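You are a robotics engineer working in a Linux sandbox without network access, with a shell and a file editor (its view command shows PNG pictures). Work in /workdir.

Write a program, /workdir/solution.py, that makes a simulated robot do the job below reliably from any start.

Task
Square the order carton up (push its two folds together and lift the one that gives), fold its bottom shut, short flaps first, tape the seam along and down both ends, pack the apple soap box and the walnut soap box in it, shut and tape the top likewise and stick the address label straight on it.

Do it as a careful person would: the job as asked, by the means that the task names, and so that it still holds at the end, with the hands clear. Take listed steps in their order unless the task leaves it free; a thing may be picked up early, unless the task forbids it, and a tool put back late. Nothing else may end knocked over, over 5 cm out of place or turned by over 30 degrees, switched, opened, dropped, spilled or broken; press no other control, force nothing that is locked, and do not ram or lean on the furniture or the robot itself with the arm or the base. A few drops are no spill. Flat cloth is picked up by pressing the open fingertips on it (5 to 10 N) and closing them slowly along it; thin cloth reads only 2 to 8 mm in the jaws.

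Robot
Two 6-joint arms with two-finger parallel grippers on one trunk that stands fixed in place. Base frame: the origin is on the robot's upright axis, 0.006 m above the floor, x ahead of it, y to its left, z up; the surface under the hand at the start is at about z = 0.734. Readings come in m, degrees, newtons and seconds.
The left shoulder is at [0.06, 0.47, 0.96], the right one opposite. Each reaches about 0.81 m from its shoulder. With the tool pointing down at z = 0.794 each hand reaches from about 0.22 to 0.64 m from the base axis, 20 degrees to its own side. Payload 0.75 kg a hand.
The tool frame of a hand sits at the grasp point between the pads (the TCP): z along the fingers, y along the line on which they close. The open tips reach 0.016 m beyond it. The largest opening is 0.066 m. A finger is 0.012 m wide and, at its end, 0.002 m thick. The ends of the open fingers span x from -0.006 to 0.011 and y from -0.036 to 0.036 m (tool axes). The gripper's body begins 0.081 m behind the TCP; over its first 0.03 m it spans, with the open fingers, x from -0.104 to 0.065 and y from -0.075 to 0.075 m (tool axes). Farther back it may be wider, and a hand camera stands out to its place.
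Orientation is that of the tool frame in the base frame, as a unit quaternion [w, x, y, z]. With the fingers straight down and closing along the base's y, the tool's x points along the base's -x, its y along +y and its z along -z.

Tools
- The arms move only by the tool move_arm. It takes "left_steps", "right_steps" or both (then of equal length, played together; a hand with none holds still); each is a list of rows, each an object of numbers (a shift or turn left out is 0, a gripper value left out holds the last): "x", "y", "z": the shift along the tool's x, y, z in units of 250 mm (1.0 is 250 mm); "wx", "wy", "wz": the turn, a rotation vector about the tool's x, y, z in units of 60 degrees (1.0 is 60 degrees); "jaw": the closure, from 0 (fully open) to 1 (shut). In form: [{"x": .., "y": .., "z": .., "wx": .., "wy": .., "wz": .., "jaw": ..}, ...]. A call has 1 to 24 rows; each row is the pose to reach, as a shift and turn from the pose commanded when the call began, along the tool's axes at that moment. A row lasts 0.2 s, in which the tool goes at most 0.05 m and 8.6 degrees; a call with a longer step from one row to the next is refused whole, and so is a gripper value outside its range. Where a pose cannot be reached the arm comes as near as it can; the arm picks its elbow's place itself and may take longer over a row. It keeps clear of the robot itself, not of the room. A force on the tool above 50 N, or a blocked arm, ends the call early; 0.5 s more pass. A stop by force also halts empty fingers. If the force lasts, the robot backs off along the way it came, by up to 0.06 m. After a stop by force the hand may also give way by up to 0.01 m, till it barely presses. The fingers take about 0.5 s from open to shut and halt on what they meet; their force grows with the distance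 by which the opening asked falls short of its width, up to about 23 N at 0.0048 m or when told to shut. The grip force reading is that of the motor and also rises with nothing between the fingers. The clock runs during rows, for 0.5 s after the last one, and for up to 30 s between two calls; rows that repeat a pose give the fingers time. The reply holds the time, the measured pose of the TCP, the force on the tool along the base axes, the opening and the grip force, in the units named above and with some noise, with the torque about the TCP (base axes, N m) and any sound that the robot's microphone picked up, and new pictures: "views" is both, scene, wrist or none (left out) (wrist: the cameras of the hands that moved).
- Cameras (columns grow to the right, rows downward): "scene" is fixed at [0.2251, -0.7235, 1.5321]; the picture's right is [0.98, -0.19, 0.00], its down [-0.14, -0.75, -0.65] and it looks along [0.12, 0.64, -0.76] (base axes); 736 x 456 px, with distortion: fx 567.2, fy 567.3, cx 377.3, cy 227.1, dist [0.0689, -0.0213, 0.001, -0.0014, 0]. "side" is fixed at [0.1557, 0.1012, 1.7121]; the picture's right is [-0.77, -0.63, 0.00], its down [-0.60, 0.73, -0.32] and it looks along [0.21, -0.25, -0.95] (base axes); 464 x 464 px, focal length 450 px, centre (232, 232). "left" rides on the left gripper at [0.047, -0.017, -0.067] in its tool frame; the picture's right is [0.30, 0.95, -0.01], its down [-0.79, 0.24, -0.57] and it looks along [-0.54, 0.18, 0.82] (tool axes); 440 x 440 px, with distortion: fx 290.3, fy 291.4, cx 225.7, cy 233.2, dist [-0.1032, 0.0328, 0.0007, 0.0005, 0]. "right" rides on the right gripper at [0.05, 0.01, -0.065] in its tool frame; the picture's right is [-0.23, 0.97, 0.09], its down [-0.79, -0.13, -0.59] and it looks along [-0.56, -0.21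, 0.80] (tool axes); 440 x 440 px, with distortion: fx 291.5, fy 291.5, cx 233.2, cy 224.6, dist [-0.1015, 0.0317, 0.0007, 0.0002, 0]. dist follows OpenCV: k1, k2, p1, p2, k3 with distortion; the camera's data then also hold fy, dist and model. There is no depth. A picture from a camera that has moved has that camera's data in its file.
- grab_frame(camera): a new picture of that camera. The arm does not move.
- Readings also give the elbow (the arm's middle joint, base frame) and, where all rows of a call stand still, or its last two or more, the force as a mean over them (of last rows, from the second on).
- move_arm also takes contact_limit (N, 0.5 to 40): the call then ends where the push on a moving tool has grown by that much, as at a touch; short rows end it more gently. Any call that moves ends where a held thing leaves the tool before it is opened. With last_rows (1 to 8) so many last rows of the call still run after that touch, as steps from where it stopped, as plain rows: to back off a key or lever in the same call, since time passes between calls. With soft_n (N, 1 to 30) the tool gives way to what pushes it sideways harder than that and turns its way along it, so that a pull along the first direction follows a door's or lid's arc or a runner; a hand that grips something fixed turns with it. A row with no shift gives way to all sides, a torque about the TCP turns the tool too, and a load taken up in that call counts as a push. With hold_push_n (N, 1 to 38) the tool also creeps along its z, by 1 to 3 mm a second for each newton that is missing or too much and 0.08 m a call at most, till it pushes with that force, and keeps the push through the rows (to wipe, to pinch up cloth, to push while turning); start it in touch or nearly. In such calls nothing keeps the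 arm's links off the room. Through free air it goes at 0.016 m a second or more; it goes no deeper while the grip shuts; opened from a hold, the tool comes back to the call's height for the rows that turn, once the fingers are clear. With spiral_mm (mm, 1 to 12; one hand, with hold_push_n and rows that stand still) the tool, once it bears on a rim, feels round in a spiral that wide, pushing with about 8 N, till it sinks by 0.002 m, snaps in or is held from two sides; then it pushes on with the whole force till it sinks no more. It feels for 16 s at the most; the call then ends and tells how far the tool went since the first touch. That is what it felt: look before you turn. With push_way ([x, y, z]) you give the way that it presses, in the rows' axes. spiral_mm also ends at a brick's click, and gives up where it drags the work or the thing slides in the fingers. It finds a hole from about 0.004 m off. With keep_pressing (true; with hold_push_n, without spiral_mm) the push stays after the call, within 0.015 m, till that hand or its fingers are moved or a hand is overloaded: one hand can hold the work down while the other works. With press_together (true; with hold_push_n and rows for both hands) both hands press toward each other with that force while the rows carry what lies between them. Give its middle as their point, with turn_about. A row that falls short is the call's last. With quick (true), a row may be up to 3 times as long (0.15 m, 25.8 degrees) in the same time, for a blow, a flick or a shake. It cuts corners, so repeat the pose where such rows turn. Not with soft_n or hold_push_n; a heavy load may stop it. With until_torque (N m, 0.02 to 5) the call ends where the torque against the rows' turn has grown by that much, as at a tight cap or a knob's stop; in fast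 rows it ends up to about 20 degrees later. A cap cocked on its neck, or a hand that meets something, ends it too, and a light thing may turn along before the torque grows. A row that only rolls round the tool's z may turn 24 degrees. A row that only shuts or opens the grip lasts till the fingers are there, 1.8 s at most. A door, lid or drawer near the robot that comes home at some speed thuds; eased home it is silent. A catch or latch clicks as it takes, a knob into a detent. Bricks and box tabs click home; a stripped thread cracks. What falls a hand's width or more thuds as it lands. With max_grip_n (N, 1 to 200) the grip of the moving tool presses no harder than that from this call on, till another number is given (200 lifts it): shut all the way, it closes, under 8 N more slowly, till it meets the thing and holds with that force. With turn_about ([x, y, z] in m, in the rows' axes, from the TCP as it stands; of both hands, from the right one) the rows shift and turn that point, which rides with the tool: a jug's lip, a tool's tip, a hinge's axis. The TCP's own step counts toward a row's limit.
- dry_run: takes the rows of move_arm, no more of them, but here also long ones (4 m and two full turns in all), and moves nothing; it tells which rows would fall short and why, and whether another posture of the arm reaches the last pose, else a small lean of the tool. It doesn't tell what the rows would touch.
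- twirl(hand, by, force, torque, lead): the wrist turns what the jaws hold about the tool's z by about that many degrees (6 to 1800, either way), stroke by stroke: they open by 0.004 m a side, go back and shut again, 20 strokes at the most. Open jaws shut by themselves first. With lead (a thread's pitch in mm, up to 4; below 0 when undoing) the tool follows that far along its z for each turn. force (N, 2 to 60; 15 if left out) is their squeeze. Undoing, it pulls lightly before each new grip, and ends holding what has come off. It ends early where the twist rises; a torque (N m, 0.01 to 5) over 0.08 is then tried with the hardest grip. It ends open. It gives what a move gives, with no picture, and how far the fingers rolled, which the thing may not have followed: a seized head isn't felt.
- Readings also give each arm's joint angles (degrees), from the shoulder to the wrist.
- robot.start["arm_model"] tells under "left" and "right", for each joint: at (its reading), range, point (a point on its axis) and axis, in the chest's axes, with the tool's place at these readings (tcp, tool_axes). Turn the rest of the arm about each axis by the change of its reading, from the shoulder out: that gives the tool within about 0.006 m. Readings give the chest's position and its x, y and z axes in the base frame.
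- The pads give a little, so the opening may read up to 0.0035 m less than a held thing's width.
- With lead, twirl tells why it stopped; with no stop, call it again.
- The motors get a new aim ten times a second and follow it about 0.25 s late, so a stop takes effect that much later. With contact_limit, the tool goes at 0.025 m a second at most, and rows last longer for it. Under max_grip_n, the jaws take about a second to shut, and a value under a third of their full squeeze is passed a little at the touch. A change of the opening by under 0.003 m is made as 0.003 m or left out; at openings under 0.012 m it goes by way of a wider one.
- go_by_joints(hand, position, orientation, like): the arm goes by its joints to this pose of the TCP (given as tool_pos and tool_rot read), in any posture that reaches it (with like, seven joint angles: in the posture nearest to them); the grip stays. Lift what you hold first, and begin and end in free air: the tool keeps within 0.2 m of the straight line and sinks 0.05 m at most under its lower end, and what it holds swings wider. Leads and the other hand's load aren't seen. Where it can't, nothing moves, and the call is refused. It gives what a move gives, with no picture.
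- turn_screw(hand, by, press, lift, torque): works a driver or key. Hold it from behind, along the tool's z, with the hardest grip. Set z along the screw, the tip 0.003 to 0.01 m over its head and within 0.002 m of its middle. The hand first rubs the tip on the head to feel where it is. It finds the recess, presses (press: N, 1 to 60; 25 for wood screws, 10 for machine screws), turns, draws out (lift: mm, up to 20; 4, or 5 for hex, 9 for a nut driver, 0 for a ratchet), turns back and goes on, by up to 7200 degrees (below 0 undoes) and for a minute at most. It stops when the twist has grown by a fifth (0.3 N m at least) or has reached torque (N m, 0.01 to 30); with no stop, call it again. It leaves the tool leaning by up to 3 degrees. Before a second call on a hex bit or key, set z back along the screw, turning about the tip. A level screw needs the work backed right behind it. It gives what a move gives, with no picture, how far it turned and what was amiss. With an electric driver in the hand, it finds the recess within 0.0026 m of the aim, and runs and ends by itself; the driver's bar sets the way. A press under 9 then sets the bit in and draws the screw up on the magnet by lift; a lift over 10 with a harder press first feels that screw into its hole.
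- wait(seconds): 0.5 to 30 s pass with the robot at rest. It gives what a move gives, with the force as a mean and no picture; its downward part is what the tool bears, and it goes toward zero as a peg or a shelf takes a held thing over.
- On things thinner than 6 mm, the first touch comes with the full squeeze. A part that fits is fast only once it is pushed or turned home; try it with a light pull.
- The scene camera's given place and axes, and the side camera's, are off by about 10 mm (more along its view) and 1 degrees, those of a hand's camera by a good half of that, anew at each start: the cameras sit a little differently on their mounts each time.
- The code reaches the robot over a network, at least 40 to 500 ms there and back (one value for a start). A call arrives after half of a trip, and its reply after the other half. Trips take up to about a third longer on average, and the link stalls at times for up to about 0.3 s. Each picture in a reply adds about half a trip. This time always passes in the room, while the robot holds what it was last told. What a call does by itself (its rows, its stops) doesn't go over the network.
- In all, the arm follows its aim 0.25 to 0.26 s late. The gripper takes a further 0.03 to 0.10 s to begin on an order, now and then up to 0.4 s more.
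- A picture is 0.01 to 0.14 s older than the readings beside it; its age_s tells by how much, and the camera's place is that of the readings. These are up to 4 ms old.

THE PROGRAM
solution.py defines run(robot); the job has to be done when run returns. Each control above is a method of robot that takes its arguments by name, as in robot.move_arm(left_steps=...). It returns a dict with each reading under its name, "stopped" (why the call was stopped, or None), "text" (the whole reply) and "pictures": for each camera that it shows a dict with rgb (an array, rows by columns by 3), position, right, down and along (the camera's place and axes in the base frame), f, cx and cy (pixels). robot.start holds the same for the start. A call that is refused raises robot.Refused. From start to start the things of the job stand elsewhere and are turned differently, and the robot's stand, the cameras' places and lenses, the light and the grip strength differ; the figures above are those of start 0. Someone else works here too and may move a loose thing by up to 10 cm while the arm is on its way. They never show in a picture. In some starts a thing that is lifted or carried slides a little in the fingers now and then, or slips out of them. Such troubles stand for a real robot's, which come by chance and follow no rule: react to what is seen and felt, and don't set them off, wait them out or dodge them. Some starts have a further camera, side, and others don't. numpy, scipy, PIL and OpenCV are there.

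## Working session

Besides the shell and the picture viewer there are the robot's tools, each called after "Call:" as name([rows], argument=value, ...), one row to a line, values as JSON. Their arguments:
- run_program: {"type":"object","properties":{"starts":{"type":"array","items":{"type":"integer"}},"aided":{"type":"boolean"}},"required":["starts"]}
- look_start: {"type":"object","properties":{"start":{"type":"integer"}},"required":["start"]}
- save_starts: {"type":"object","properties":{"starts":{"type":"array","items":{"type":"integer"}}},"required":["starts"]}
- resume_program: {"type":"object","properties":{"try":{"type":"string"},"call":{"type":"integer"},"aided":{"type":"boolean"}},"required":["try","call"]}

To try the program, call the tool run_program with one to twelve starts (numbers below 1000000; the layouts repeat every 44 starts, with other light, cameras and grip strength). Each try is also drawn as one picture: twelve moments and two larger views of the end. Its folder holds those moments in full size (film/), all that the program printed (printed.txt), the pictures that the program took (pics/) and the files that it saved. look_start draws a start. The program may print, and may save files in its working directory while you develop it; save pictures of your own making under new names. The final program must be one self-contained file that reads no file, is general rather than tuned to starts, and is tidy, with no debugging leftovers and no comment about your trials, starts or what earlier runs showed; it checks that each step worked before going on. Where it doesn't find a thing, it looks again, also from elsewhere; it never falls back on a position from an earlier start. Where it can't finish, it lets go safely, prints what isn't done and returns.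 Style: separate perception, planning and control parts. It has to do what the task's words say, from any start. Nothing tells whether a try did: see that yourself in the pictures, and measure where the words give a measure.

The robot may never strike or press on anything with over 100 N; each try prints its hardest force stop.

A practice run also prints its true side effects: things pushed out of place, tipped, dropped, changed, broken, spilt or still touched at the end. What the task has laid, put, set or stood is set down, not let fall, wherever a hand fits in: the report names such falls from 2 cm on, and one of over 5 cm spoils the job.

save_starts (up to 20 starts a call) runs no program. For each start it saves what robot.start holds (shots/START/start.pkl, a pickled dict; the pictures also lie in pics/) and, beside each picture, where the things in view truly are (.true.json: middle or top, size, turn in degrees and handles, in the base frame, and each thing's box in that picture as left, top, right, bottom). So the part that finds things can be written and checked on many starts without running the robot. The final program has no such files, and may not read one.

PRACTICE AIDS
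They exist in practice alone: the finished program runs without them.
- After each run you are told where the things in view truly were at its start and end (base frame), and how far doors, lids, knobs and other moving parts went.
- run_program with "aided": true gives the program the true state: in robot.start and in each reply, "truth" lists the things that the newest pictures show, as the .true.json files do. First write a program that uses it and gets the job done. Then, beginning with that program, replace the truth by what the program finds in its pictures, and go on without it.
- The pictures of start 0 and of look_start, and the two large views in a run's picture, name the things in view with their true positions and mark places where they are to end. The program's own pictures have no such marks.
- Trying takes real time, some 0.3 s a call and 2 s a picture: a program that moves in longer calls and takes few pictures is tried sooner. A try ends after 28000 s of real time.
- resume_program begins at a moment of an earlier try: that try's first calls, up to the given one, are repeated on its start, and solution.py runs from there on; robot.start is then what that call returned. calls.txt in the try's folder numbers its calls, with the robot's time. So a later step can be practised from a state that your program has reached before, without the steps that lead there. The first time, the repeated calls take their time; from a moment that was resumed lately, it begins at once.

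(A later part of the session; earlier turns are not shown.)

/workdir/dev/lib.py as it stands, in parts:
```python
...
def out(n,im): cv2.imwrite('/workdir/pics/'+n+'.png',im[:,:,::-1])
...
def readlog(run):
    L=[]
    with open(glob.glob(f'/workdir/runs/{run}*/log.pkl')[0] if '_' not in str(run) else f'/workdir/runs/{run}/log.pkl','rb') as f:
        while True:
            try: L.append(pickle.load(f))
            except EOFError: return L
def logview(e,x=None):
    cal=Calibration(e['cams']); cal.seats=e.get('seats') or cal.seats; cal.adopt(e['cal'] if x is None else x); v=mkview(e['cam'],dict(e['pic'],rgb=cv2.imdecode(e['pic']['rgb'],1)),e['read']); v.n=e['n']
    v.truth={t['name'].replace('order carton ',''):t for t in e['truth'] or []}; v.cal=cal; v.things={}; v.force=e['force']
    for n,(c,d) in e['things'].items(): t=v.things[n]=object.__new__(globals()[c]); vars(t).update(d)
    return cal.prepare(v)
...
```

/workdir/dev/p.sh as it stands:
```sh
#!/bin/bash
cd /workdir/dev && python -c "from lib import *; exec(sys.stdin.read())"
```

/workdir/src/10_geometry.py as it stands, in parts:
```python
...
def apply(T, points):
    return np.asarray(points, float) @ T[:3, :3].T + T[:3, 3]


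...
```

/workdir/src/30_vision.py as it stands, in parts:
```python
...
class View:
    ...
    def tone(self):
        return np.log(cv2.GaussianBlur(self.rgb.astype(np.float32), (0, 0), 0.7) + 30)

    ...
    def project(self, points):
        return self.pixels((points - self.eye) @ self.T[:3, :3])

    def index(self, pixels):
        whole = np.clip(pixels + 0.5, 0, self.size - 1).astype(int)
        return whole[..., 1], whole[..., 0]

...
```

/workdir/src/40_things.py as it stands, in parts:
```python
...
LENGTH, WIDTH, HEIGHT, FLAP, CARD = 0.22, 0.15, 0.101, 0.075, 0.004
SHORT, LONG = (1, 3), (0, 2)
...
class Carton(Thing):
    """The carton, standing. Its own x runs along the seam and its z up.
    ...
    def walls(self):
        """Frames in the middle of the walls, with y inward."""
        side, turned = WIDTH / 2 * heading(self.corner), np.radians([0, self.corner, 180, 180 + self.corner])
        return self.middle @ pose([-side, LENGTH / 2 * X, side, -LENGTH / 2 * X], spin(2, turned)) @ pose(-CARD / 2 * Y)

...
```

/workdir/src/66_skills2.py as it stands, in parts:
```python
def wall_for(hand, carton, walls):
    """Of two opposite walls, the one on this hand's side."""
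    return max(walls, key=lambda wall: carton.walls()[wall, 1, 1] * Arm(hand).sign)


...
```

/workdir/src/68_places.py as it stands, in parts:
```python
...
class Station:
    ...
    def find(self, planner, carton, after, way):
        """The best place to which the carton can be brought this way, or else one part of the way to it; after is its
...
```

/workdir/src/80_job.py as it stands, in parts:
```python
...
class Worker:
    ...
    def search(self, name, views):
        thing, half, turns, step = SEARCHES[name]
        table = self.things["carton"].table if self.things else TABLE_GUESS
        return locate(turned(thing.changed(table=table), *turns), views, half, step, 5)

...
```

View /workdir/pics/m.png

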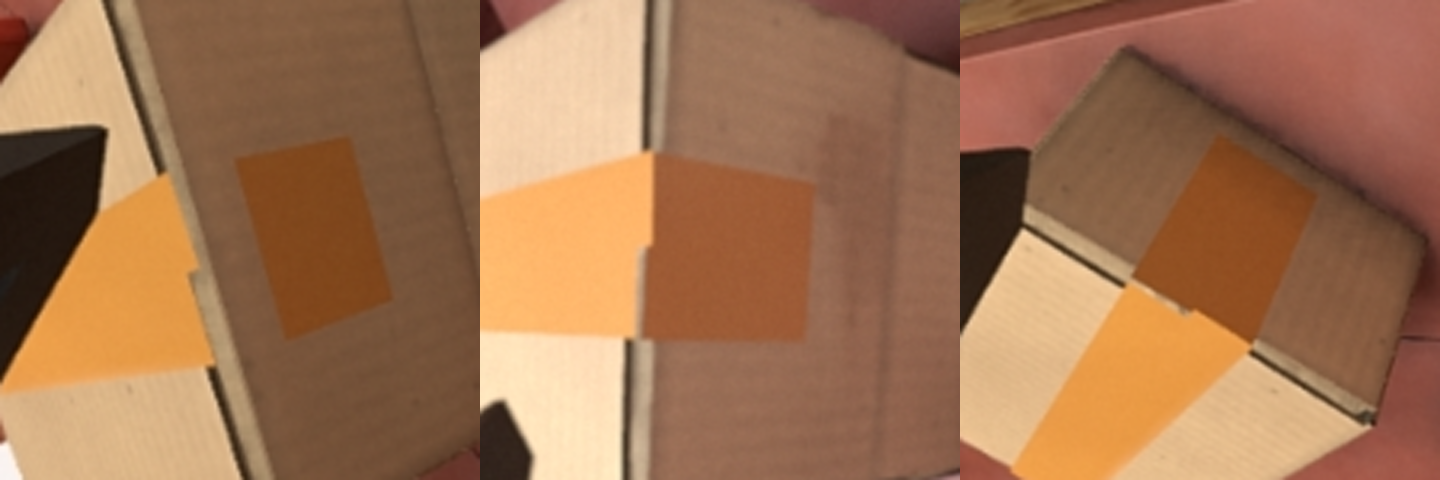

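```bash
cd /workdir; sed -n '/^def taping/,/^TAPING/p' src/66_skills2.py; cat > dev/tapeprof.py <<'EOF'
from lib import *
import glob,re
for f in sorted(glob.glob('/workdir/runs/%s_start*/dbg.txt'%sys.argv[1])):
    L=open(f).read().split('\n'); ns=[int(l.split()[0]) for l in L if re.search('tape (left|right)',l)]; out=[]
    for e in readlog(f.split('/')[-2]):
        if 'cam' in e and e['n'] in ns:
            v=logview(e); c=Carton(0,0,0,0); vars(c).update(e['things']['carton'][1]); w=c.walls()[wall_for(e['cam'],c,SHORT)]
            S=[]
            for z in np.arange(0.0495,0.005,-0.003):
                t=[np.median(v.tone[v.index(v.project(apply(w,list(product(p,[-CARD/2],[z])))))],0) for p in ((-0.008,-.004,0,.004,0.008),(-0.05,-0.04,0.04,0.05))]
                S.append((t[0]-t[1])@(1,-1,-.3))
            S=np.array(S); out.append(e['cam'][0]+''.join('#' if s>0.45*np.sort(S)[-5] else '.' for s in S))
    print(f.split('/')[-2],*out)
EOF
cd dev && python tapeprof.py '1[01][047]'
```

```text
def taping(carton, held, first, last, pull=1.2, firm=5.5):
    """The roller starts on one end wall, goes up it, along the seam and down the other end wall, where the tape is cut.

    The handle's slope (from level and ahead) goes from first to last; pull is the force that unwinds the tape, and firm
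    presses it on. The roller would catch on the edges, and then leap, were it not led round them at a distance.
    Phases: onto the wall and a little way up; over the edge; along a part of the seam; on and over the edge; down; cut; off.
    """
    (top, ahead), end, grip, solids = seam_of(carton), LENGTH / 2 + CARD, held.grip, carton.folded().solids()
    depth = 0.046 if carton.below else 0.054  # the top's tape stops short of the bottom's

    def key(along, down, facing, slope, press=0.0, drag=pull, clear=0.0):
        def direction(degrees):
            return cos(degrees) * ahead + sin(degrees) * UP

        R = axes(np.cross(UP, ahead), direction(slope + 90))
        gun = pose(top + along * ahead - down * UP + (0.0125 + clear) * direction(facing) - R @ Gun.roller, R)
        return dict(T=gun @ grip, force=drag * direction(facing - 90) - press * direction(facing), work=solids)

    motion = Motion("right", gap=0, **key(-end, depth, 180, first, 0, 0, 0.03), cost=0.1 * (abs(first - 90) + abs(last - 28)))
    motion.load["right"] = held.solids()
    motion.to(**key(-end, depth, 180, first, 0, 0), step=0.008).to(**key(-end, depth, 180, first, firm, 0), rows=6).to(rows=2)
    motion.to(**key(-end, depth - 0.014, 180, first, firm), rows=4).then()
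    motion.to(**key(-end, 0.014, 180, first, firm), step=0.006).to(**key(-end, 0.003, 180, first, 1.5), rows=6)
    motion.to(**key(-end, -0.008, 180, first), rows=4).to(**key(-end, -0.008, 120, first), rows=3)
    motion.to(**key(0.005 - end, -0.007, 90, first), rows=3).to(**key(0.018 - end, -0.005, 90, first), rows=4).then()
    motion.to(**key(0.02 - end, 0, 90, first), rows=2).to(**key(0.022 - end, 0, 90, first, firm), rows=5)
    motion.to(**key(-0.02, 0, 90, 85, firm + 1), step=0.008).then()
    for part in np.arange(1, 9) / 8:
        motion.to(**key(-0.02 + part * (end + 0.005), 0, 90, 85 + part * (last - 85), firm + 0.8 - part), rows=3)
    motion.to(**key(end, 0, 90, last, 2), rows=5).to(**key(end + 0.004, -0.003, 70, last), rows=4)
    motion.to(**key(end + 0.014, -0.006, 0, last), rows=5).to(**key(end + 0.014, 0.014, 0, last), rows=5).then()
    motion.to(**key(end + 0.012, 0.015, 0, last)).to(**key(end, 0.016, 0, last, 0.5), rows=4)
    motion.to(**key(end, 0.024, 0, last, firm), rows=6).to(**key(end, depth, 0, last, firm), step=0.006).then()
    for slope in (35, 42, 49, 56):
        motion.to(**key(end, depth, 0, slope, 4.5, 0), turn=2)
    return motion.then().to(**key(end, depth, 0, 56, 0, 0, 0.022), step=0.005).by(0.06 * UP)


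TAKING_GUN = dict(make=taking_gun, lean=(42, 35), turn=(0, 7, -7))
TAPING = dict(make=taping, first=(90, 84), last=(28, 34))
100_start104 l.....########## r############### l############### r###############
100_start105 l############### r############### l############### r###############
100_start107 l############### r############### l############### r###############
100_start108
100_start109 l.......######## r#.############# l############### r###############
100_start110 l############### r############### l############### r###############
100_start89
100_start99 l############### r############### l############### r###############
104_start108 l############... r############### l############### r###############
104_start111 l############### r############### l############### r###############
104_start112 l############### r############### l############### r###############
104_start113 l############### r############### l############### r###############
104_start114 l############### r############### l############### r###############
104_start115 l############### r############### l############### r###############
104_start117 l############### r############### l############### r###############
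104_start118 l##############. r###.########### l############### r###############
107_start116 l############### r############### l############### r###############
107_start119 l#.......####### r############### l.############## r###############
107_start121 l############### r############### l.############## r###############
107_start122 l############### r.############## l############### r###############
107_start123 l############### r############### l############### r###############
107_start124 l############### r############### l############### r###############
107_start125 l############### r############### r############### r############### l############### r############### r############### l############### r###############
107_start126
107_start127 l############### r############### l############### r###############
110_start132 l############### r############### l############### r###############
110_start133 l############### r############### l############### r###############
110_start144 l############### r#.......####### l############### r###############
110_start158 l############### r############### l############### r###############
110_start161 l############### r############### l############### r###############
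110_start163 l############### r############### l############### r###############
110_start164 l############### r############### l############### r###############
110_start170 l############### r############### l############### r###############
110_start171 l############### r############### l############### r###############
```

```bash
cd /workdir && dev/p.sh <<'EOF'
import re
ims=[]
for run,h in (('100_start104','left'),('100_start109','left'),('107_start119','left'),('110_start144','right'),('104_start108','left')):
    L=open(f'/workdir/runs/{run}/dbg.txt').read().split('\n'); n=[int(l.split()[0]) for l in L if 'tape '+h in l][0]
    print(run); [print('   ',l[:100]) for l in L if l and l.split()[0].isdigit() and int(l.split()[0])<n and re.search('roller|true middle|s held|long5',l)]
    for e in readlog(run):
        if 'cam' in e and e['n']==n:
            v=logview(e); c=Carton(0,0,0,0); vars(c).update(e['things']['carton'][1]); w=c.walls()[wall_for(h,c,SHORT)]; p=v.project(apply(w,[0,0,.03]))
            ims.append(cv2.warpAffine(v.rgb,np.array([[2,0,150-2*p[0]],[0,2,150-2*p[1]]]),(300,300)))
cv2.imwrite('/workdir/pics/m.png',np.hstack(ims)[:,:,::-1])
EOF
```

```text
100_start104
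    261 449s CK long5
    284 491s held -0.041 0.026 51.736 -0.016 [array([ 0.68, 80.  ]), array([ 0.64, 83.  ]), array([0., 0
    284 491s   true middle [ 5.  6. -1.]
    302 520s   roller 1 [-85.  22.  -3.] behind -0.01 pull 1.2
    303 524s   roller 2 [-17.  22.  -1.] behind -0.003 pull 1.2
    311 543s   roller 3 [139. -17.   3.] behind -0.003 pull 1.2
    312 546s   roller 4 [125. -53.   6.] behind 0.001 pull 1.2
100_start109
    264 503s CK long5
    284 546s held -0.039 0.026 54.151 -0.017 [array([ 0.53, 72.  ]), array([0., 0.]), array([ 0.67, 12. 
    284 546s   true middle [ 2.  6. -3.]
    301 577s   roller 1 [-85.  14.  -2.] behind -0.011 pull 1.2
    302 582s   roller 2 [-17.  17.  -0.] behind -0.003 pull 1.2
    312 605s   roller 3 [141. -18.   2.] behind -0.004 pull 1.2
    313 609s   roller 4 [124. -55.   5.] behind -0.001 pull 1.2
107_start119
    268 510s CK long5
    293 554s held -0.036 0.028 55.808 -0.018 [array([ 0.55, 59.  ]), array([0.43, 7.  ]), array([0., 0.]
    293 554s   true middle [ 6.  2. -1.]
    310 584s   roller 1 [-85.  18.  -1.] behind -0.011 pull 1.2
    311 589s   roller 2 [-16.  19.   2.] behind -0.004 pull 1.2
    322 612s   roller 3 [140. -16.   2.] behind -0.002 pull 1.2
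    323 616s   roller 4 [125. -53.   4.] behind 0.001 pull 1.2
110_start144
    283 525s CK long5
    302 566s held -0.037 0.028 50.855 -0.02 [array([ 0.57, 92.  ]), array([ 0.4, 71. ]), array([0.56, 4.
    302 566s   true middle [ 3. -3. -2.]
    315 592s   roller 1 [-86.  15.  -3.] behind -0.01 pull 1.2
    316 597s   roller 2 [-18.  17.   1.] behind -0.002 pull 1.2
    327 619s   roller 3 [142. -16.   1.] behind -0.002 pull 1.2
    328 623s   roller 4 [132. -52.   3.] behind 0.002 pull 1.2
104_start108
    287 493s CK long5
    302 522s held -0.04 0.028 43.386 -0.017 [array([ 0.51, 69.  ]), array([0., 1.]), array([0.69, 7.  ])
    302 522s   true middle [-3. -3.  1.]
    318 548s   roller 1 [-85.  14.  -3.] behind -0.012 pull 1.2
    319 552s   roller 2 [-17.  17.   1.] behind -0.003 pull 1.2
    330 573s   roller 3 [139. -19.   1.] behind -0.005 pull 1.2
    331 577s   roller 4 [122. -53.   6.] behind 0.001 pull 1.2
```

View /workdir/pics/m.png

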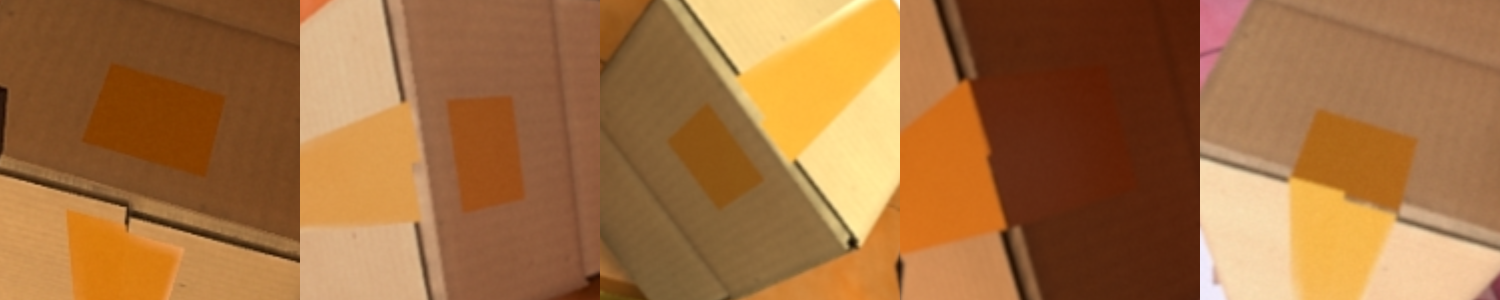

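```bash
cd /workdir && python - <<'EOF'
import glob,re
for f in sorted(glob.glob('runs/1[01][047]_start*/dbg.txt')):
    o=[];cur=None
    for l in open(f):
        w=l.split()
        if len(w)>5 and w[2]=='held': cur=[f'{float(w[5]):.0f}']; o.append(cur); snd=''
        if cur is None: continue
        if 'true middle' in l: cur.append(re.sub(r'[\[\].]','',' '.join(w[4:])).strip().rjust(8))
        if len(w)>3 and w[2]=='!' and ('rip' in l or 'snap' in l): snd+=''.join(x[0] for x in w[3:])
        if 'roller 2' in l: snd=''
        if 'roller 3' in l or 'roller 4' in l: cur.append(snd.ljust(4)+' '+','.join(re.findall(r'-?\d+',l[l.find('['):l.find(']')])[:2])); snd=''
        if 'tape left' in l: cur.append(snd); cur=None
    if o: print(f.split('/')[1][4:].ljust(9),' | '.join(' '.join(c) for c in o))
EOF
```

```text
start104  52   5 6 -1 rrr  139,-17 sr   125,-53 s | 55   3 5 -2 rrrrr 140,-16 rrsr 125,-43 srs
start105  45   2 6 -3 rrrrr 140,-16 r    129,-52 s | 42   3 8 -4 rrrr 136,-19 rrsr 128,-46 srs
start107  43  5 -0 -4 rrrr 141,-16 rr   132,-51 s | 43  4 -1 -5 rrrr 142,-15 rrr  133,-44 srsrs
start109  54   2 6 -3 rrrr 141,-18 sr   124,-55 s | 54   1 6 -3 rrrr 139,-15 rsr  122,-44 srs
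start110  45   4 0 -6 rrrr 141,-19 rr   133,-51 s | 50  4 -2 -4 rrrr 139,-15 rr   129,-42 s
start99   56   2 -0 3 rrrr 141,-16 rr   130,-51 s | 42    5 0 3 rrrr 140,-18 rr   132,-45 s
start108  43  -3 -3 1 rrrr 139,-19 r    122,-53 s | 44   5 2 -1 rrrr 140,-16 rrsr 125,-44 s
start111  43 -3 -0 -2 rrrr 141,-15 rr   124,-51 s | 42   0 3 -3 rrrrr 141,-18 rr   128,-46 srsrs
start112  42   4 1 -6 rrrr 143,-18 r    127,-53 s | 43  2 -0 -6 rrrr 140,-16 rsr  124,-45 srs
start113  43  3 7 -10 rrrrr 144,-17 r    124,-49 s | 44  -1 3 -9 rrrrr 138,-16 rsr  123,-43 srs
start114  42   6 4 -4 rrrr 142,-16 rr   133,-51 s | 42   6 3 -4 rrrr 138,-18 rrsr 128,-45 s
start115  42    1 5 5 rrrr 143,-15 rr   126,-50 s | 42    2 5 4 rrrr 138,-20 rrsr 130,-48 rs
start117  42   5 7 -3 rrrr 140,-13 r    120,-46      119,-49      119,-52 s | 43   6 7 -3 rrr  135,-16 rrsr 121,-42 srs
start118  42    5 2 1 rrr  138,-15 r    115,-50 s | 43   6 1 -0 rrrr 143,-15 rr   128,-42 srsrs
start116  42   2 5 -1 rrrr 142,-18 rr   124,-51 s | 42    4 4 0 rrrr 138,-17 rrsr 126,-44 srs
start119  56   6 2 -1 rrrr 140,-16 sr   125,-53 s | 55   2 2 -0 rrrr 140,-16 rsr  123,-42 srs
start121  53   6 3 -1 rrrrr 142,-20 r    125,-54 s | 43   7 4 -2 rrr  141,-17 rrsr 126,-42 srs
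start122  44   0 -0 4 rrrr 141,-17 r    118,-50 s | 42   -0 2 4 rrrr 141,-14 rsr  124,-40      125,-42 srs
start123  42  5 -2 -3 rrrr 140,-17 rr   127,-52 s | 42  5 -3 -2 rrrr 140,-16 rr   129,-44 srsrs
start124  55    2 5 4 rrrr 140,-17 rr   128,-51 s | 54    0 4 5 rrrr 141,-19 rr   129,-45 srsrs
start125  43   -2 0 1 rrrr 143,-17 rr   127,-49 s | 45  -2 -0 1 rrrr 141,-18 rr   126,-50 s | 42   -3 1 1 rrrr 140,-14 rr   126,-42 s
start127  43  -0 -2 5 rrrr 139,-13 rr   128,-49 s | 42    2 2 5 rrrr 141,-15 rr   131,-41      131,-41 srsrs
start132  42   3 7 -2 rrrrr 140,-16 rr   125,-50 s | 42   2 5 -1 rrrrr 140,-16 rrsr 125,-41 srs
start133  43   5 2 -2 rrrr 139,-17 rr   127,-50 s | 42   7 3 -3 rrrr 142,-19 rrsr 129,-44 srs
start144  51  3 -3 -2 rrrr 142,-16 rr   132,-52 s | 52  3 -1 -4 rrrr 142,-15 rr   130,-44 srsrs
start158  41   4 8 -2 rrrrr 141,-19 rr   134,-54 s | 41  -0 5 -1 rrrr 138,-16 rr   130,-43 s
start161  42   2 4 -7 rrrr 144,-15 rr   130,-50 s | 42   2 4 -6 rrrr 142,-17 rr   132,-44 srsrs
start163  42    2 1 2 rrrr 140,-15 rr   130,-49 s | 45    3 2 1 rrrr 141,-14 rr   131,-41      132,-42 srsrs
start164  42    5 6 1 rrrr 144,-13 rr   132,-48      131,-49      131,-51 s | 43   4 7 -1 rrrr 138,-16 rr   130,-43 srsrs
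start170  43   0 2 -3 rrrr 141,-13 rr   126,-47      126,-50 s | 44   3 4 -7 rrrr 140,-16 rr   129,-41 s
start171  43   4 2 -3 rrrr 142,-15 rr   130,-51 s | 42   4 3 -2 rrrr 145,-18 rr   131,-43 s
```

```bash
cd /workdir && ls src && wc -l src/*.py && grep -n "def taping" -A 95 src/66_skills2.py
```

```text
10_geometry.py
20_robot.py
30_vision.py
40_things.py
50_perception.py
60_planning.py
65_skills.py
66_skills2.py
68_places.py
70_control.py
80_job.py
85_steps.py
90_run.py
   178 src/10_geometry.py
   104 src/20_robot.py
   228 src/30_vision.py
   214 src/40_things.py
   292 src/50_perception.py
   264 src/60_planning.py
   138 src/65_skills.py
   278 src/66_skills2.py
   210 src/68_places.py
   199 src/70_control.py
   242 src/80_job.py
   385 src/85_steps.py
    21 src/90_run.py
  2753 total
160:def taping(carton, held, first, last, pull=1.2, firm=5.5):
161-    """The roller starts on one end wall, goes up it, along the seam and down the other end wall, where the tape is cut.
162-
163-    The handle's slope (from level and ahead) goes from first to last; pull is the force that unwinds the tape, and firm
164-    presses it on. The roller would catch on the edges, and then leap, were it not led round them at a distance.
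165-    Phases: onto the wall and a little way up; over the edge; along a part of the seam; on and over the edge; down; cut; off.
166-    """
167-    (top, ahead), end, grip, solids = seam_of(carton), LENGTH / 2 + CARD, held.grip, carton.folded().solids()
168-    depth = 0.046 if carton.below else 0.054  # the top's tape stops short of the bottom's
169-
170-    def key(along, down, facing, slope, press=0.0, drag=pull, clear=0.0):
171-        def direction(degrees):
172-            return cos(degrees) * ahead + sin(degrees) * UP
173-
174-        R = axes(np.cross(UP, ahead), direction(slope + 90))
175-        gun = pose(top + along * ahead - down * UP + (0.0125 + clear) * direction(facing) - R @ Gun.roller, R)
176-        return dict(T=gun @ grip, force=drag * direction(facing - 90) - press * direction(facing), work=solids)
177-
178-    motion = Motion("right", gap=0, **key(-end, depth, 180, first, 0, 0, 0.03), cost=0.1 * (abs(first - 90) + abs(last - 28)))
179-    motion.load["right"] = held.solids()
180-    motion.to(**key(-end, depth, 180, first, 0, 0), step=0.008).to(**key(-end, depth, 180, first, firm, 0), rows=6).to(rows=2)
181-    motion.to(**key(-end, depth - 0.014, 180, first, firm), rows=4).then()
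182-    motion.to(**key(-end, 0.014, 180, first, firm), step=0.006).to(**key(-end, 0.003, 180, first, 1.5), rows=6)
183-    motion.to(**key(-end, -0.008, 180, first), rows=4).to(**key(-end, -0.008, 120, first), rows=3)
184-    motion.to(**key(0.005 - end, -0.007, 90, first), rows=3).to(**key(0.018 - end, -0.005, 90, first), rows=4).then()
185-    motion.to(**key(0.02 - end, 0, 90, first), rows=2).to(**key(0.022 - end, 0, 90, first, firm), rows=5)
186-    motion.to(**key(-0.02, 0, 90, 85, firm + 1), step=0.008).then()
187-    for part in np.arange(1, 9) / 8:
188-        motion.to(**key(-0.02 + part * (end + 0.005), 0, 90, 85 + part * (last - 85), firm + 0.8 - part), rows=3)
189-    motion.to(**key(end, 0, 90, last, 2), rows=5).to(**key(end + 0.004, -0.003, 70, last), rows=4)
190-    motion.to(**key(end + 0.014, -0.006, 0, last), rows=5).to(**key(end + 0.014, 0.014, 0, last), rows=5).then()
191-    motion.to(**key(end + 0.012, 0.015, 0, last)).to(**key(end, 0.016, 0, last, 0.5), rows=4)
192-    motion.to(**key(end, 0.024, 0, last, firm), rows=6).to(**key(end, depth, 0, last, firm), step=0.006).then()
193-    for slope in (35, 42, 49, 56):
194-        motion.to(**key(end, depth, 0, slope, 4.5, 0), turn=2)
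195-    return motion.then().to(**key(end, depth, 0, 56, 0, 0, 0.022), step=0.005).by(0.06 * UP)
196-
197-
198-TAKING_GUN = dict(make=taking_gun, lean=(42, 35), turn=(0, 7, -7))
199-TAPING = dict(make=taping, first=(90, 84), last=(28, 34))
200-PACKING_GRIP = pose((-0.024, 0, 0.027), axes(leaning(X, 12), -Y))  # high and near one end, so that the hand has room in the carton
201-PACKING_LOAD = Soap(0, 0, 0, 0).solids().at(inverse(PACKING_GRIP))
202-
203-
204-def taking_soap(soap, end):
205-    return taking(soap, "left", pose(R=rotation(UP, end)) @ PACKING_GRIP, 0.05)
206-
207-
208-def packing(carton, hand, slot, side, tilt, entry):
209-    """The hand leans across the carton and sets the soap down beside its middle. Phases: down; out."""
210-    ahead = seam_of(carton)[1]
211-    across = np.cross(UP, ahead)
212-
213-    def key(tilt, above):
214-        T = pose(R=rotation(across, tilt) @ axes(leaning(side * across, 30), side * np.cross(across, UP)))
215-        soap = PACKING_LOAD.at(T)
216-        low = np.r_[soap.T[0, :2, 3], soap.corners()[..., 2].min()]
217-        return shifted(T, carton.place + 0.031 * slot * ahead - 0.021 * side * across + (1.3 * CARD + above) * UP - low)
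218-
219-    way = [key(entry * -Arm(hand).sign, HEIGHT + FLAP + 0.015), key(-tilt * slot, 0.085), key(-tilt * slot, 0)]
220-    motion = Motion(hand, way[0], 0, cost=0.04 * tilt + 0.005 * entry)
221-    motion.load[hand], motion.around = PACKING_LOAD.grown(-0.01), carton.solids().grown(-0.002)
222-    motion.to(way[1], step=0.012, turn=4).to(way[2], step=0.007).then()
223-    return motion.to(way[1], OPEN, step=0.01).to(way[0], step=0.015)
224-
225-
226-TAKING_SOAP = dict(make=taking_soap, end=(0, 180))
227-PACKING = dict(make=packing, side=(1, -1), tilt=(6, 14), entry=(0, 15, 30))
228-
229-
230-PINCH = 0.014  # how much of the label's length is between the fingers
231-SAG = 12  # by how many degrees it hangs down from them
232-
233-
234-def label_grip(swing, roll):
235-    """The tool's pose on the label, in a frame at the pinched end whose y runs along the label and whose z is its face."""
236-    return tool_at((0.03 * sin(swing), PINCH - 0.004 * abs(sin(swing)), 0), axes(heading(90 + swing), roll * UP))
237-
238-
239-def taking_label(feeder, hand, bend, swing, roll):
240-    """The fingers come round the label's free end, which they bend up as they shut. Phases: in; up."""
241-    front = pose((0, Feeder.label_front, Feeder.top + 0.001))
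242-    pinch = feeder.T @ about(apply(front, (PINCH + 0.002) * Y), X, -bend) @ front @ label_grip(swing, roll)
243-    motion = Motion(hand, shifted(pinch, -0.025 * feeder.T[:3, 1]), 0.04, feeder.solids()[:1], cost=0.03 * bend + 0.01 * abs(swing))
244-    motion.to(pinch, step=0.006).then().by(0.03 * UP + 0.006 * feeder.T[:3, 1], gap=0, step=0.005)
245-    return motion.by(0.035 * UP + 0.018 * feeder.T[:3, 1], step=0.005).by(0.05 * UP, step=0.008)
246-
247-
248-def laying_label(carton, hand, grip, way, bend):
249-    """The label's free end comes down first, and the rest is lowered after it. Phases: down; fingers off."""
250-    top, ahead = seam_of(carton)
251-
252-    def key(height):
253-        span = np.sqrt(Label.length ** 2 - min(1.1 * height, Label.length * sin(bend + SAG)) ** 2)
254-        return pose(top - way * ahead * (span - Label.length / 2) + height * UP, axes(UP, way * ahead) @ rotation(X, -bend)) @ grip
255-
```

```bash
cd /workdir && cat src/85_steps.py
```

```text
class Job(Worker):
    """The steps of the job. Each looks, plans, acts and checks what came of it."""

    gun_home = held = None  # where the tape gun lay at first, and how it sits in the hand
    pinch = None  # how the fingers sit on the label
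    raised = -0.001  # how much higher than its cut edge the flat carton is pushed
    nudged = False  # the feeder is pushed once at most, so that it stays about where it stood

    def steps(self):
        return [("find the things", self.survey),
                ("make room", self.make_room),
                ("square the carton up", self.square),
                ("stand it bottom up", self.stand_up),
                ("fold the bottom's short flaps", partial(self.fold, SHORT)),
                ("shut and tape the bottom", self.shut),
                ("turn the carton over", self.turn_over),
                ("pack the apple soap box", partial(self.pack, "apple", -1)),
                ("pack the walnut soap box", partial(self.pack, "walnut", 1)),
                ("fold the top's short flaps", partial(self.fold, SHORT)),
                ("shut and tape the top", self.shut),
                ("lay the label on the carton", self.lay_label),
                ("press the label on", self.press_label),
                ("leave the tape gun as it lay", self.restore_gun)]

    def recover(self):
        """After a step has gone wrong: bring the hands clear, see anew how everything stands, and tidy up."""
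        self.let_go()
        if self.planner.table_edge is not None:
            self.things["carton"] = with_flaps_found(self.track("carton"), SHORT + LONG, self.views)
            for name in set(self.things) - {"carton", "leaflet"}:
                if name in Soap.tints and self.things["carton"].below and self.packed(name):
                    del self.things[name]
                else:
                    self.track(name)
            self.tidy()

    def shift(self, name, plan):
        """Push, drag or carry a thing as planned."""
        self.park(*set(HANDS) - set(plan.hands))
        motion, hand = self.reach(f"move the {name}", name, plan.make, **only(plan.choice)), plan.hands[0]
        if name == "gun":
            self.gun_home = self.gun_home or self.things["gun"]
        self.arms.play(motion, 0)
        self.arms.true_up(plan.hands)
        if plan.make is moving:
            self.take_hold(hand, name)
        self.arms.play(motion, 1)
        ST(*plan.hands)  #D
        if plan.make is moving:
            self.arms.release(hand, motion.keys[-1].gap[0])
        else:
            self.arms.catch_up(plan.hands)
            ST(*plan.hands)  #D
        self.arms.play(motion, 2)
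        self.track_after(name, motion)

    def tidy(self, *motions):
        """Put the loose things where they are to hand, and out of the way of the work and of these motions."""
        zones = [self.planner.swept(motion) for motion in motions]
        for _ in range(8):
            name, plan = next(((name, plan) for name, plan in tidying_plans(self.planner, zones) if plan), (None, None))
            if not plan:
                break
            self.shift(name, plan)
        D("astray", [name for name in LOOSE if name in self.things and not well_placed(self.planner, name, self.things[name], zones, 0.01)].__repr__())  #D
        self.park(*HANDS)

    def nudge_feeder(self):
        plan = not self.nudged and nudging_plan(self.planner, self.things["feeder"])
        if plan:
            self.nudged = True
            self.shift("feeder", plan)

    def make_room(self):
        for _ in range(6):
            motions = squaring_plan(self.planner.without(*LOOSE), self.things["carton"])
            D("plan", [m.cost for m in motions], motions[-1].keys[0].work.T[0, :2, 3], azimuth(motions[-1].keys[0].work.T[0, :3, 0]))  #D
            self.tidy(*motions)
            if not self.planner.best(motions[:1], ("carton", *HANDS)):  # something could not be put out of the way
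                motions = squaring_plan(self.planner, self.things["carton"])
            if motions[0].make is squaring:
                return self.nudge_feeder()
            self.shift("carton", motions[0])
        raise Trouble("the flat carton doesn't get to where it can be squared up")

    def square(self):
        for _ in range(6):
            carton = self.things["carton"]
            if carton.corner > 66:
                return
            flat = carton.corner < 10
            if flat and not self.planner.best_on("carton", carton, **SQUARING):
                self.make_room()
            motion = self.reach("square the carton up", "carton", raised=[self.raised if flat else -0.005], **SQUARING)
            self.arms.play(motion, 0)
            self.arms.true_up(HANDS, 0.0008)
            self.arms.play(motion, 1)
            wider = self.arms.spread()
            D("-- wider", wider); ST(); self.look(); TR()  #D
            if flat and not -0.009 < wider < 0.013:  # the pad has slid over the carton, or has lifted all of it
                self.raised = max(self.raised + (0.001 if wider > 0 else -0.0015), -0.005)
                if wider > 0:
                    self.arms.play(motion, 1, back=True)
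                outward = np.outer([-0.02, 0.02], carton.T[:3, 0])
                self.arms.play(self.arms.here(HANDS).to(force=0, rows=3).by(outward, step=0.007).by(0.05 * UP))
                self.track("carton", *HANDS, corner=10)
                continue
            self.arms.play(motion, 2)
            self.arms.wait(6)
            D("-- over"); ST(); self.look(); TR()  #D
            self.arms.play(motion, 3)
            self.track_after("carton", motion, corner=80)
            TR(); CK("sq%d" % _)  #D
        raise Trouble("the carton doesn't stay open")

    def turn_carton(self, station, after, way):
        goal = station.find(self.planner, self.things["carton"], after, way)
        motion = self.reach("turn the carton", "carton", goal=[goal], **way)
        for phase in range(4):
            self.arms.play(motion, phase)
            D("  spread", self.arms.spread())  #D
            if self.arms.spread() < -0.02:
                raise Trouble("the carton is not between the hands")
        self.arms.play(motion, 4)
        self.things["carton"] = goal
        self.track("carton", *HANDS)

    def bring(self, station):
        for _ in range(4):
            carton = self.things["carton"]
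            if station.cost(self.planner, carton) < np.inf:
                return
            goal = station.find(self.planner, carton, carton, SLIDING)
            self.shift("carton", self.planner.best_on("carton", carton, goal=[goal], **SLIDING))
            D("slid", goal.place[:2], goal.yaw, "err", (self.things["carton"].place - goal.place)[:2] * 1e3, self.things["carton"].yaw - goal.yaw)  #D
        raise Trouble("the carton doesn't get to where it is needed")

    def stand_up(self):
        if isinstance(self.things["carton"], LyingCarton):
            for _ in range(3):
                carton = self.things["carton"]
                plan = not can_stand_up(self.planner, carton) and shoving_plan(self.planner, carton)
                if not plan:
                    break
                self.shift("carton", plan)
            self.turn_carton(FOLDING_STATION, Carton(0, 0, 0, carton.table), STANDING_UP)

    def turn_over(self):
        if not self.things["carton"].below:
            self.bring(FLIPPING_STATION)
            self.turn_carton(PACKING_STATION, flipped(self.things["carton"]), dict(LIFTING, turn=(180, -180)))

    def hard_enough(self, motion):
        """A folding motion that has begun, with as much force as the creases turn out to need."""
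        hard, choice = 1.0, motion.choice
        while self.arms.spread(2) > 0.006 + 0.002 * len(choice["flaps"]):
            hard += 0.3
            if hard > 2:
                self.arms.play(motion, 0, 1, back=True)
                raise Trouble("a flap doesn't give")
            motion = folding(self.things["carton"], hard=hard, **choice)
            self.arms.play(motion.end_of(1))
            D("  harder", hard, self.arms.spread(2))  #D
        return motion

    def fold(self, flaps):
        """Fold the short flaps in together, or the long ones in turn."""
        station, rest, enough = (FOLDING_STATION, 90, 81) if flaps == SHORT else (SHUTTING_STATION, 54, 42)
        for _ in range(6):
            standing = tuple(flap for flap in flaps if self.things["carton"].flaps[flap] < enough)[:1 + (flaps == SHORT)]
            if not standing:
                return
            self.bring(station)
            motion = self.reach("fold the flaps", "carton", **FOLDING[standing])
            self.arms.play(motion, 0)
            self.arms.true_up(HANDS)
            self.arms.play(motion, 1)
            ST(); self.look(); TR(); D("  spread", self.arms.spread())  #D
            motion = self.hard_enough(motion)
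            self.arms.play(motion, 2)
            self.arms.wait(4)
            ST(); self.look(); TR()  #D
            self.arms.play(motion, 3)
            self.things["carton"] = self.things["carton"].folded(standing, rest)
            self.things["carton"] = with_flaps_found(self.track("carton", *HANDS), flaps, self.views)
            D("flaps", self.things["carton"].flaps); TR()  #D
        raise Trouble("the flaps don't stay folded")

    def measure_gun(self):
        """The left hand looks how the tape gun sits in the right one."""
        held, ahead = self.held.changed(tool=self.arms.pose("right")), seam_of(self.things["carton"])[1]
        for _ in range(3):
            views = [self.look_at("left", apply(held.T, Gun.roll), (0.25, 0.34), 0.15,
                                  unit(-ahead - 0.75 * held.T[:3, 2] - 0.7 * UP))] + self.look()
            found = max((refine(other, views, (9, 6, 4, 2, 1.3, 1), y=0.005, aside=0.003)
                         for other in turned(held.moved((0, 0), 14), 21, 7)),
                        key=lambda other: evidence(other, views))
            D("held", found.x, found.y, found.yaw, found.aside, [np.round(agreement(found, [v]), 2) for v in views], resemblance(found, views)); DRAW("held", views, found)  #D
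            if "red tape gun" in PX.fresh: D("  true middle", (apply(inverse(found.T), PX.truth["red tape gun"]["centre"]) * 1e3 - 29 * UP).round())  #D
            if convincing(found, views):
                self.held = found.changed(tool=np.eye(4), x=found.x - 0.003)  # it creeps out of the fingers a little
                self.arms.load["right"] = self.held.solids()
                return
        raise Trouble("the tape gun doesn't sit right in the hand")

    def stroke(self, *without):
        strokes = alternatives(carton=[self.things["carton"]], held=[self.held], pull=[1.2], **TAPING)
        return self.planner.choose("tape the seam", strokes, ["carton", *without], margin=0)

    def restore_gun(self):
        for _ in range(3):
            gun = self.things["gun"]
            if np.linalg.norm(gun.place - self.gun_home.place) < 0.032 and abs(wrap(gun.yaw - self.gun_home.yaw)) < 20:
                return self.park("right")
            plan = moving_plan(self.planner, "gun", close_to(self.gun_home))
            if plan:
                self.shift("gun", plan)
        raise Trouble("the tape gun doesn't get back to its place")

    def stick(self, stroke):
        """Begin the taping stroke, and again with more force, till the tape is heard to unwind."""
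        for firm in (5.5, 6.3, 7.0):
            stroke.choice["firm"], self.arms.heard = firm, ""
            motion = taping(**stroke.choice)
            self.arms.start(motion)
            self.arms.play(motion, 0)
            if "rip" in self.arms.heard:
                return
        raise Trouble("the tape doesn't stick")

    def roll(self, stroke, *phases):
        """Play phases of the taping stroke. Where the roller falls behind, give it more room at an edge, or else pull harder."""
        for phase in phases:
            self.arms.heard, caught = "", False
            for attempt in range(5):
                motion = taping(**stroke.choice)
                keys = [key for key in motion.keys if key.phase == phase]
                self.arms.play(motion if not attempt or phase == 4 and caught else motion.end_of(phase), phase)
                before, wanted, now = (apply(T @ inverse(self.held.grip), Gun.roller)
                                       for T in (keys[-2].T[0], keys[-1].T[0], self.arms.pose("right")))
                behind = (wanted - now) @ unit(wanted - before)
                top, a = seam_of(self.things["carton"]); D("  roller", phase, (np.array([a, UP, np.cross(UP, a)]) @ (now - top) * 1e3).round(), "behind", behind, "pull", stroke.choice["pull"])  #D
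                if behind < 0.005:
                    break
                caught = behind > {1: 0.008, 2: np.inf, 3: 0.008, 4: 0.03}[phase]
                self.held.x -= 0.004 * caught
                stroke.choice["pull"] += 0.3 if caught else min(100 * behind, 1.5)
            else:
                raise Trouble("the tape gun's roller doesn't get on")
            if "snap" in self.arms.heard and phase in (2, 3) or "rip" not in self.arms.heard:
                raise Trouble("the tape doesn't run off in one piece")

    def tape(self):
        """With the gun at the far end, the left hand shuts the flaps; it makes way when the tape holds them."""
        self.approach(self.stroke())
        self.arms.true_up(["right"])
        self.measure_gun()
        astride = self.reach("hold the flaps down", "carton", **HOLDING_ASTRIDE)
        self.arms.play(astride, 0)
        self.things["carton"] = self.things["carton"].folded()
        carton = self.track("carton", "left")
        stroke = self.stroke("left")
        beside = self.planner.keeping_clear(self.planner.swept(stroke, work=False))
        aside = beside.choose("hold the carton", alternatives(carton=[carton], **HOLDING_ASIDE), ["carton", "right"], margin=0)
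        self.stick(stroke)
        self.roll(stroke, 1, 2)
        self.look("left"); TR()  #D
        self.arms.play(astride, 1)
        self.approach(aside)
        self.arms.true_up(["left"])
        self.arms.play(aside, 0)
        self.roll(stroke, 3, 4)
        self.things["carton"] = carton.folded().changed(taped=True)
        self.arms.play(stroke, 5)
        self.arms.play(stroke, 6)
        self.arms.play(aside, 1)

    def sees_tape(self, hand):
        """The hand looks, from up to three places, whether the tape runs down the end wall on its side."""
        carton = self.things["carton"]
        wall = carton.walls()[wall_for(hand, carton, SHORT)]
        seen = any(shows_tape(wall, self.look_at(hand, apply(wall, 0.02 * UP), (0.16, 0.3), 0.25, unit(wall[:3, 1] - 0.8 * UP)))
                   for _ in range(3))
        self.park(hand)
        return seen

    def shut(self):
        if not self.things["carton"].taped:
            self.fold(LONG)
            self.bring(TAPING_STATION)
            self.park("left")
            CK("long%d" % STEP[0])  #D
            self.take("gun", **TAKING_GUN)
            _, gun, grip = self.carried["right"]
            self.gun_home, self.held = self.gun_home or gun, HeldGun(np.degrees(np.arcsin(grip[0, 2])))
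            self.tape()
            self.let_go()
            self.track("gun")
        if not all(map(self.sees_tape, HANDS)):
            self.things["carton"] = self.things["carton"].changed(taped=False)
            raise Trouble("the tape doesn't run down both ends")

    def packed(self, name):
        """Look into the carton from above: does this soap box lie in it?"""
        carton = self.things["carton"]
        return lies_in(carton, Soap.tints[name], self.look_at("left", carton.place, (0.3, 0.36), 0.04))

    def pack(self, name, slot):
        if name not in self.things:
            return
        self.bring(PACKING_STATION)
        self.park("right")
        self.take(name, **TAKING_SOAP)
        self.look("left")  #D
        motion = self.reach("reach into the carton", "carton", hand=["left"], slot=[slot], **PACKING)
        self.arms.play(motion, 0)
        ST("left"); self.look("left"); TR()  #D
        soap = self.carried.pop("left")[1]
        self.arms.release("left")
        self.arms.play(motion, 1)
        if not self.packed(name):
            self.things[name] = soap
            raise Trouble(f"the {name} soap box is not in the carton")

    def take_label(self):
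        self.track("carton")
        self.bring(LABEL_STATION)
        self.park("right")
        motion = self.reach("take the label", "feeder", **TAKING_LABEL)
        self.arms.play(motion, 0)
        self.arms.true_up(["left"])
        self.arms.grip("left")
        self.arms.play(motion, 1)
        self.pinch = label_grip(motion.choice["swing"], motion.choice["roll"])
        self.arms.carry("left", Label.local_solids.at(inverse(self.pinch) @ about(0 * X, X, -SAG) @ pose(Label.length / 2 * Y)), 0)

    def measure_label(self, bend):
        """The right hand looks how the label sits in the left one, which holds it at this slope."""
        tool = self.arms.pose("left")
        T = self.arms.load["left"].at(tool).T[0]
        expected = Label(*T[:2, 3], azimuth(T[:3, 0]), T[2, 3]).changed(slope=bend + SAG)
        variants = [variant.changed(droop=droop) for variant in turned(expected, 24, 4) for droop in spread(8, 8)]
        for _ in range(3):
            views = [self.look_at("right", T[:3, 3], (0.2, 0.3), 0.15, unit(-T[:3, 2] - UP))] + self.look()
            label = locate(variants, views, (0.02, 0.02), 0.005, table=0.005, slope=6, droop=6)
            CMP("label", label, views)  #D
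            if resemblance(label, views) > 0.4:
                self.pinch = inverse(label.changed(droop=0).T @ pose(-Label.length / 2 * Y, rotation(X, label.slope - bend))) @ tool
                return
        self.arms.release("left")
        raise Trouble("the label is not in the hand")

    def lay_label(self):
        """The right hand holds the label's far end down while the left fingers come off its glue."""
        if self.arms.free("left"):
            self.take_label()
        choice = self.reach("lay the label on the carton", "carton", grip=[self.pinch], **LAYING_LABEL).choice
        self.measure_label(choice["bend"])
        carton = self.track("carton", "right")
        motion = laying_label(carton, **dict(choice, grip=self.pinch))
        self.arms.start(motion)
        self.arms.play(motion, 0)
        spots = [(0.045 * choice["way"], 0.04), (0.025 * choice["way"], 0.04)]
        presses = alternatives(carton=[carton], hand=["right"], spots=[spots], **PRESSING)
        press = self.planner.choose("hold the label down", presses, ["carton"])
        self.approach(press)
        self.arms.play(press, 0)
        self.arms.carry("left", Boxes(), 0)
        self.arms.play(motion, 1)
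        self.arms.play(press, 1)

    def press_label(self):
        self.park("left")
        spots = [(way * along, gap) for way, gap in ((1, 0.018), (-1, 0.052)) for along in spread(0.048, 0.016)]
        self.arms.play(self.reach("press the label on", "carton", hand=["right"], spots=[spots], **PRESSING))
        top, ahead = seam_of(self.things["carton"])
        self.look_at("right", top, (0.24, 0.3), 0.1)
        carton = self.track("carton", "right")
        label = follow(Label(*top[:2], carton.yaw + 90, top[2]), self.views, wide=0)
        CMP("label", label, self.views)  #D
        self.park("right")
        if not convincing(label, self.views) or abs(wrap(label.yaw - carton.yaw, 90)) > 6:
            raise Trouble("the label doesn't lie straight on the carton")
```

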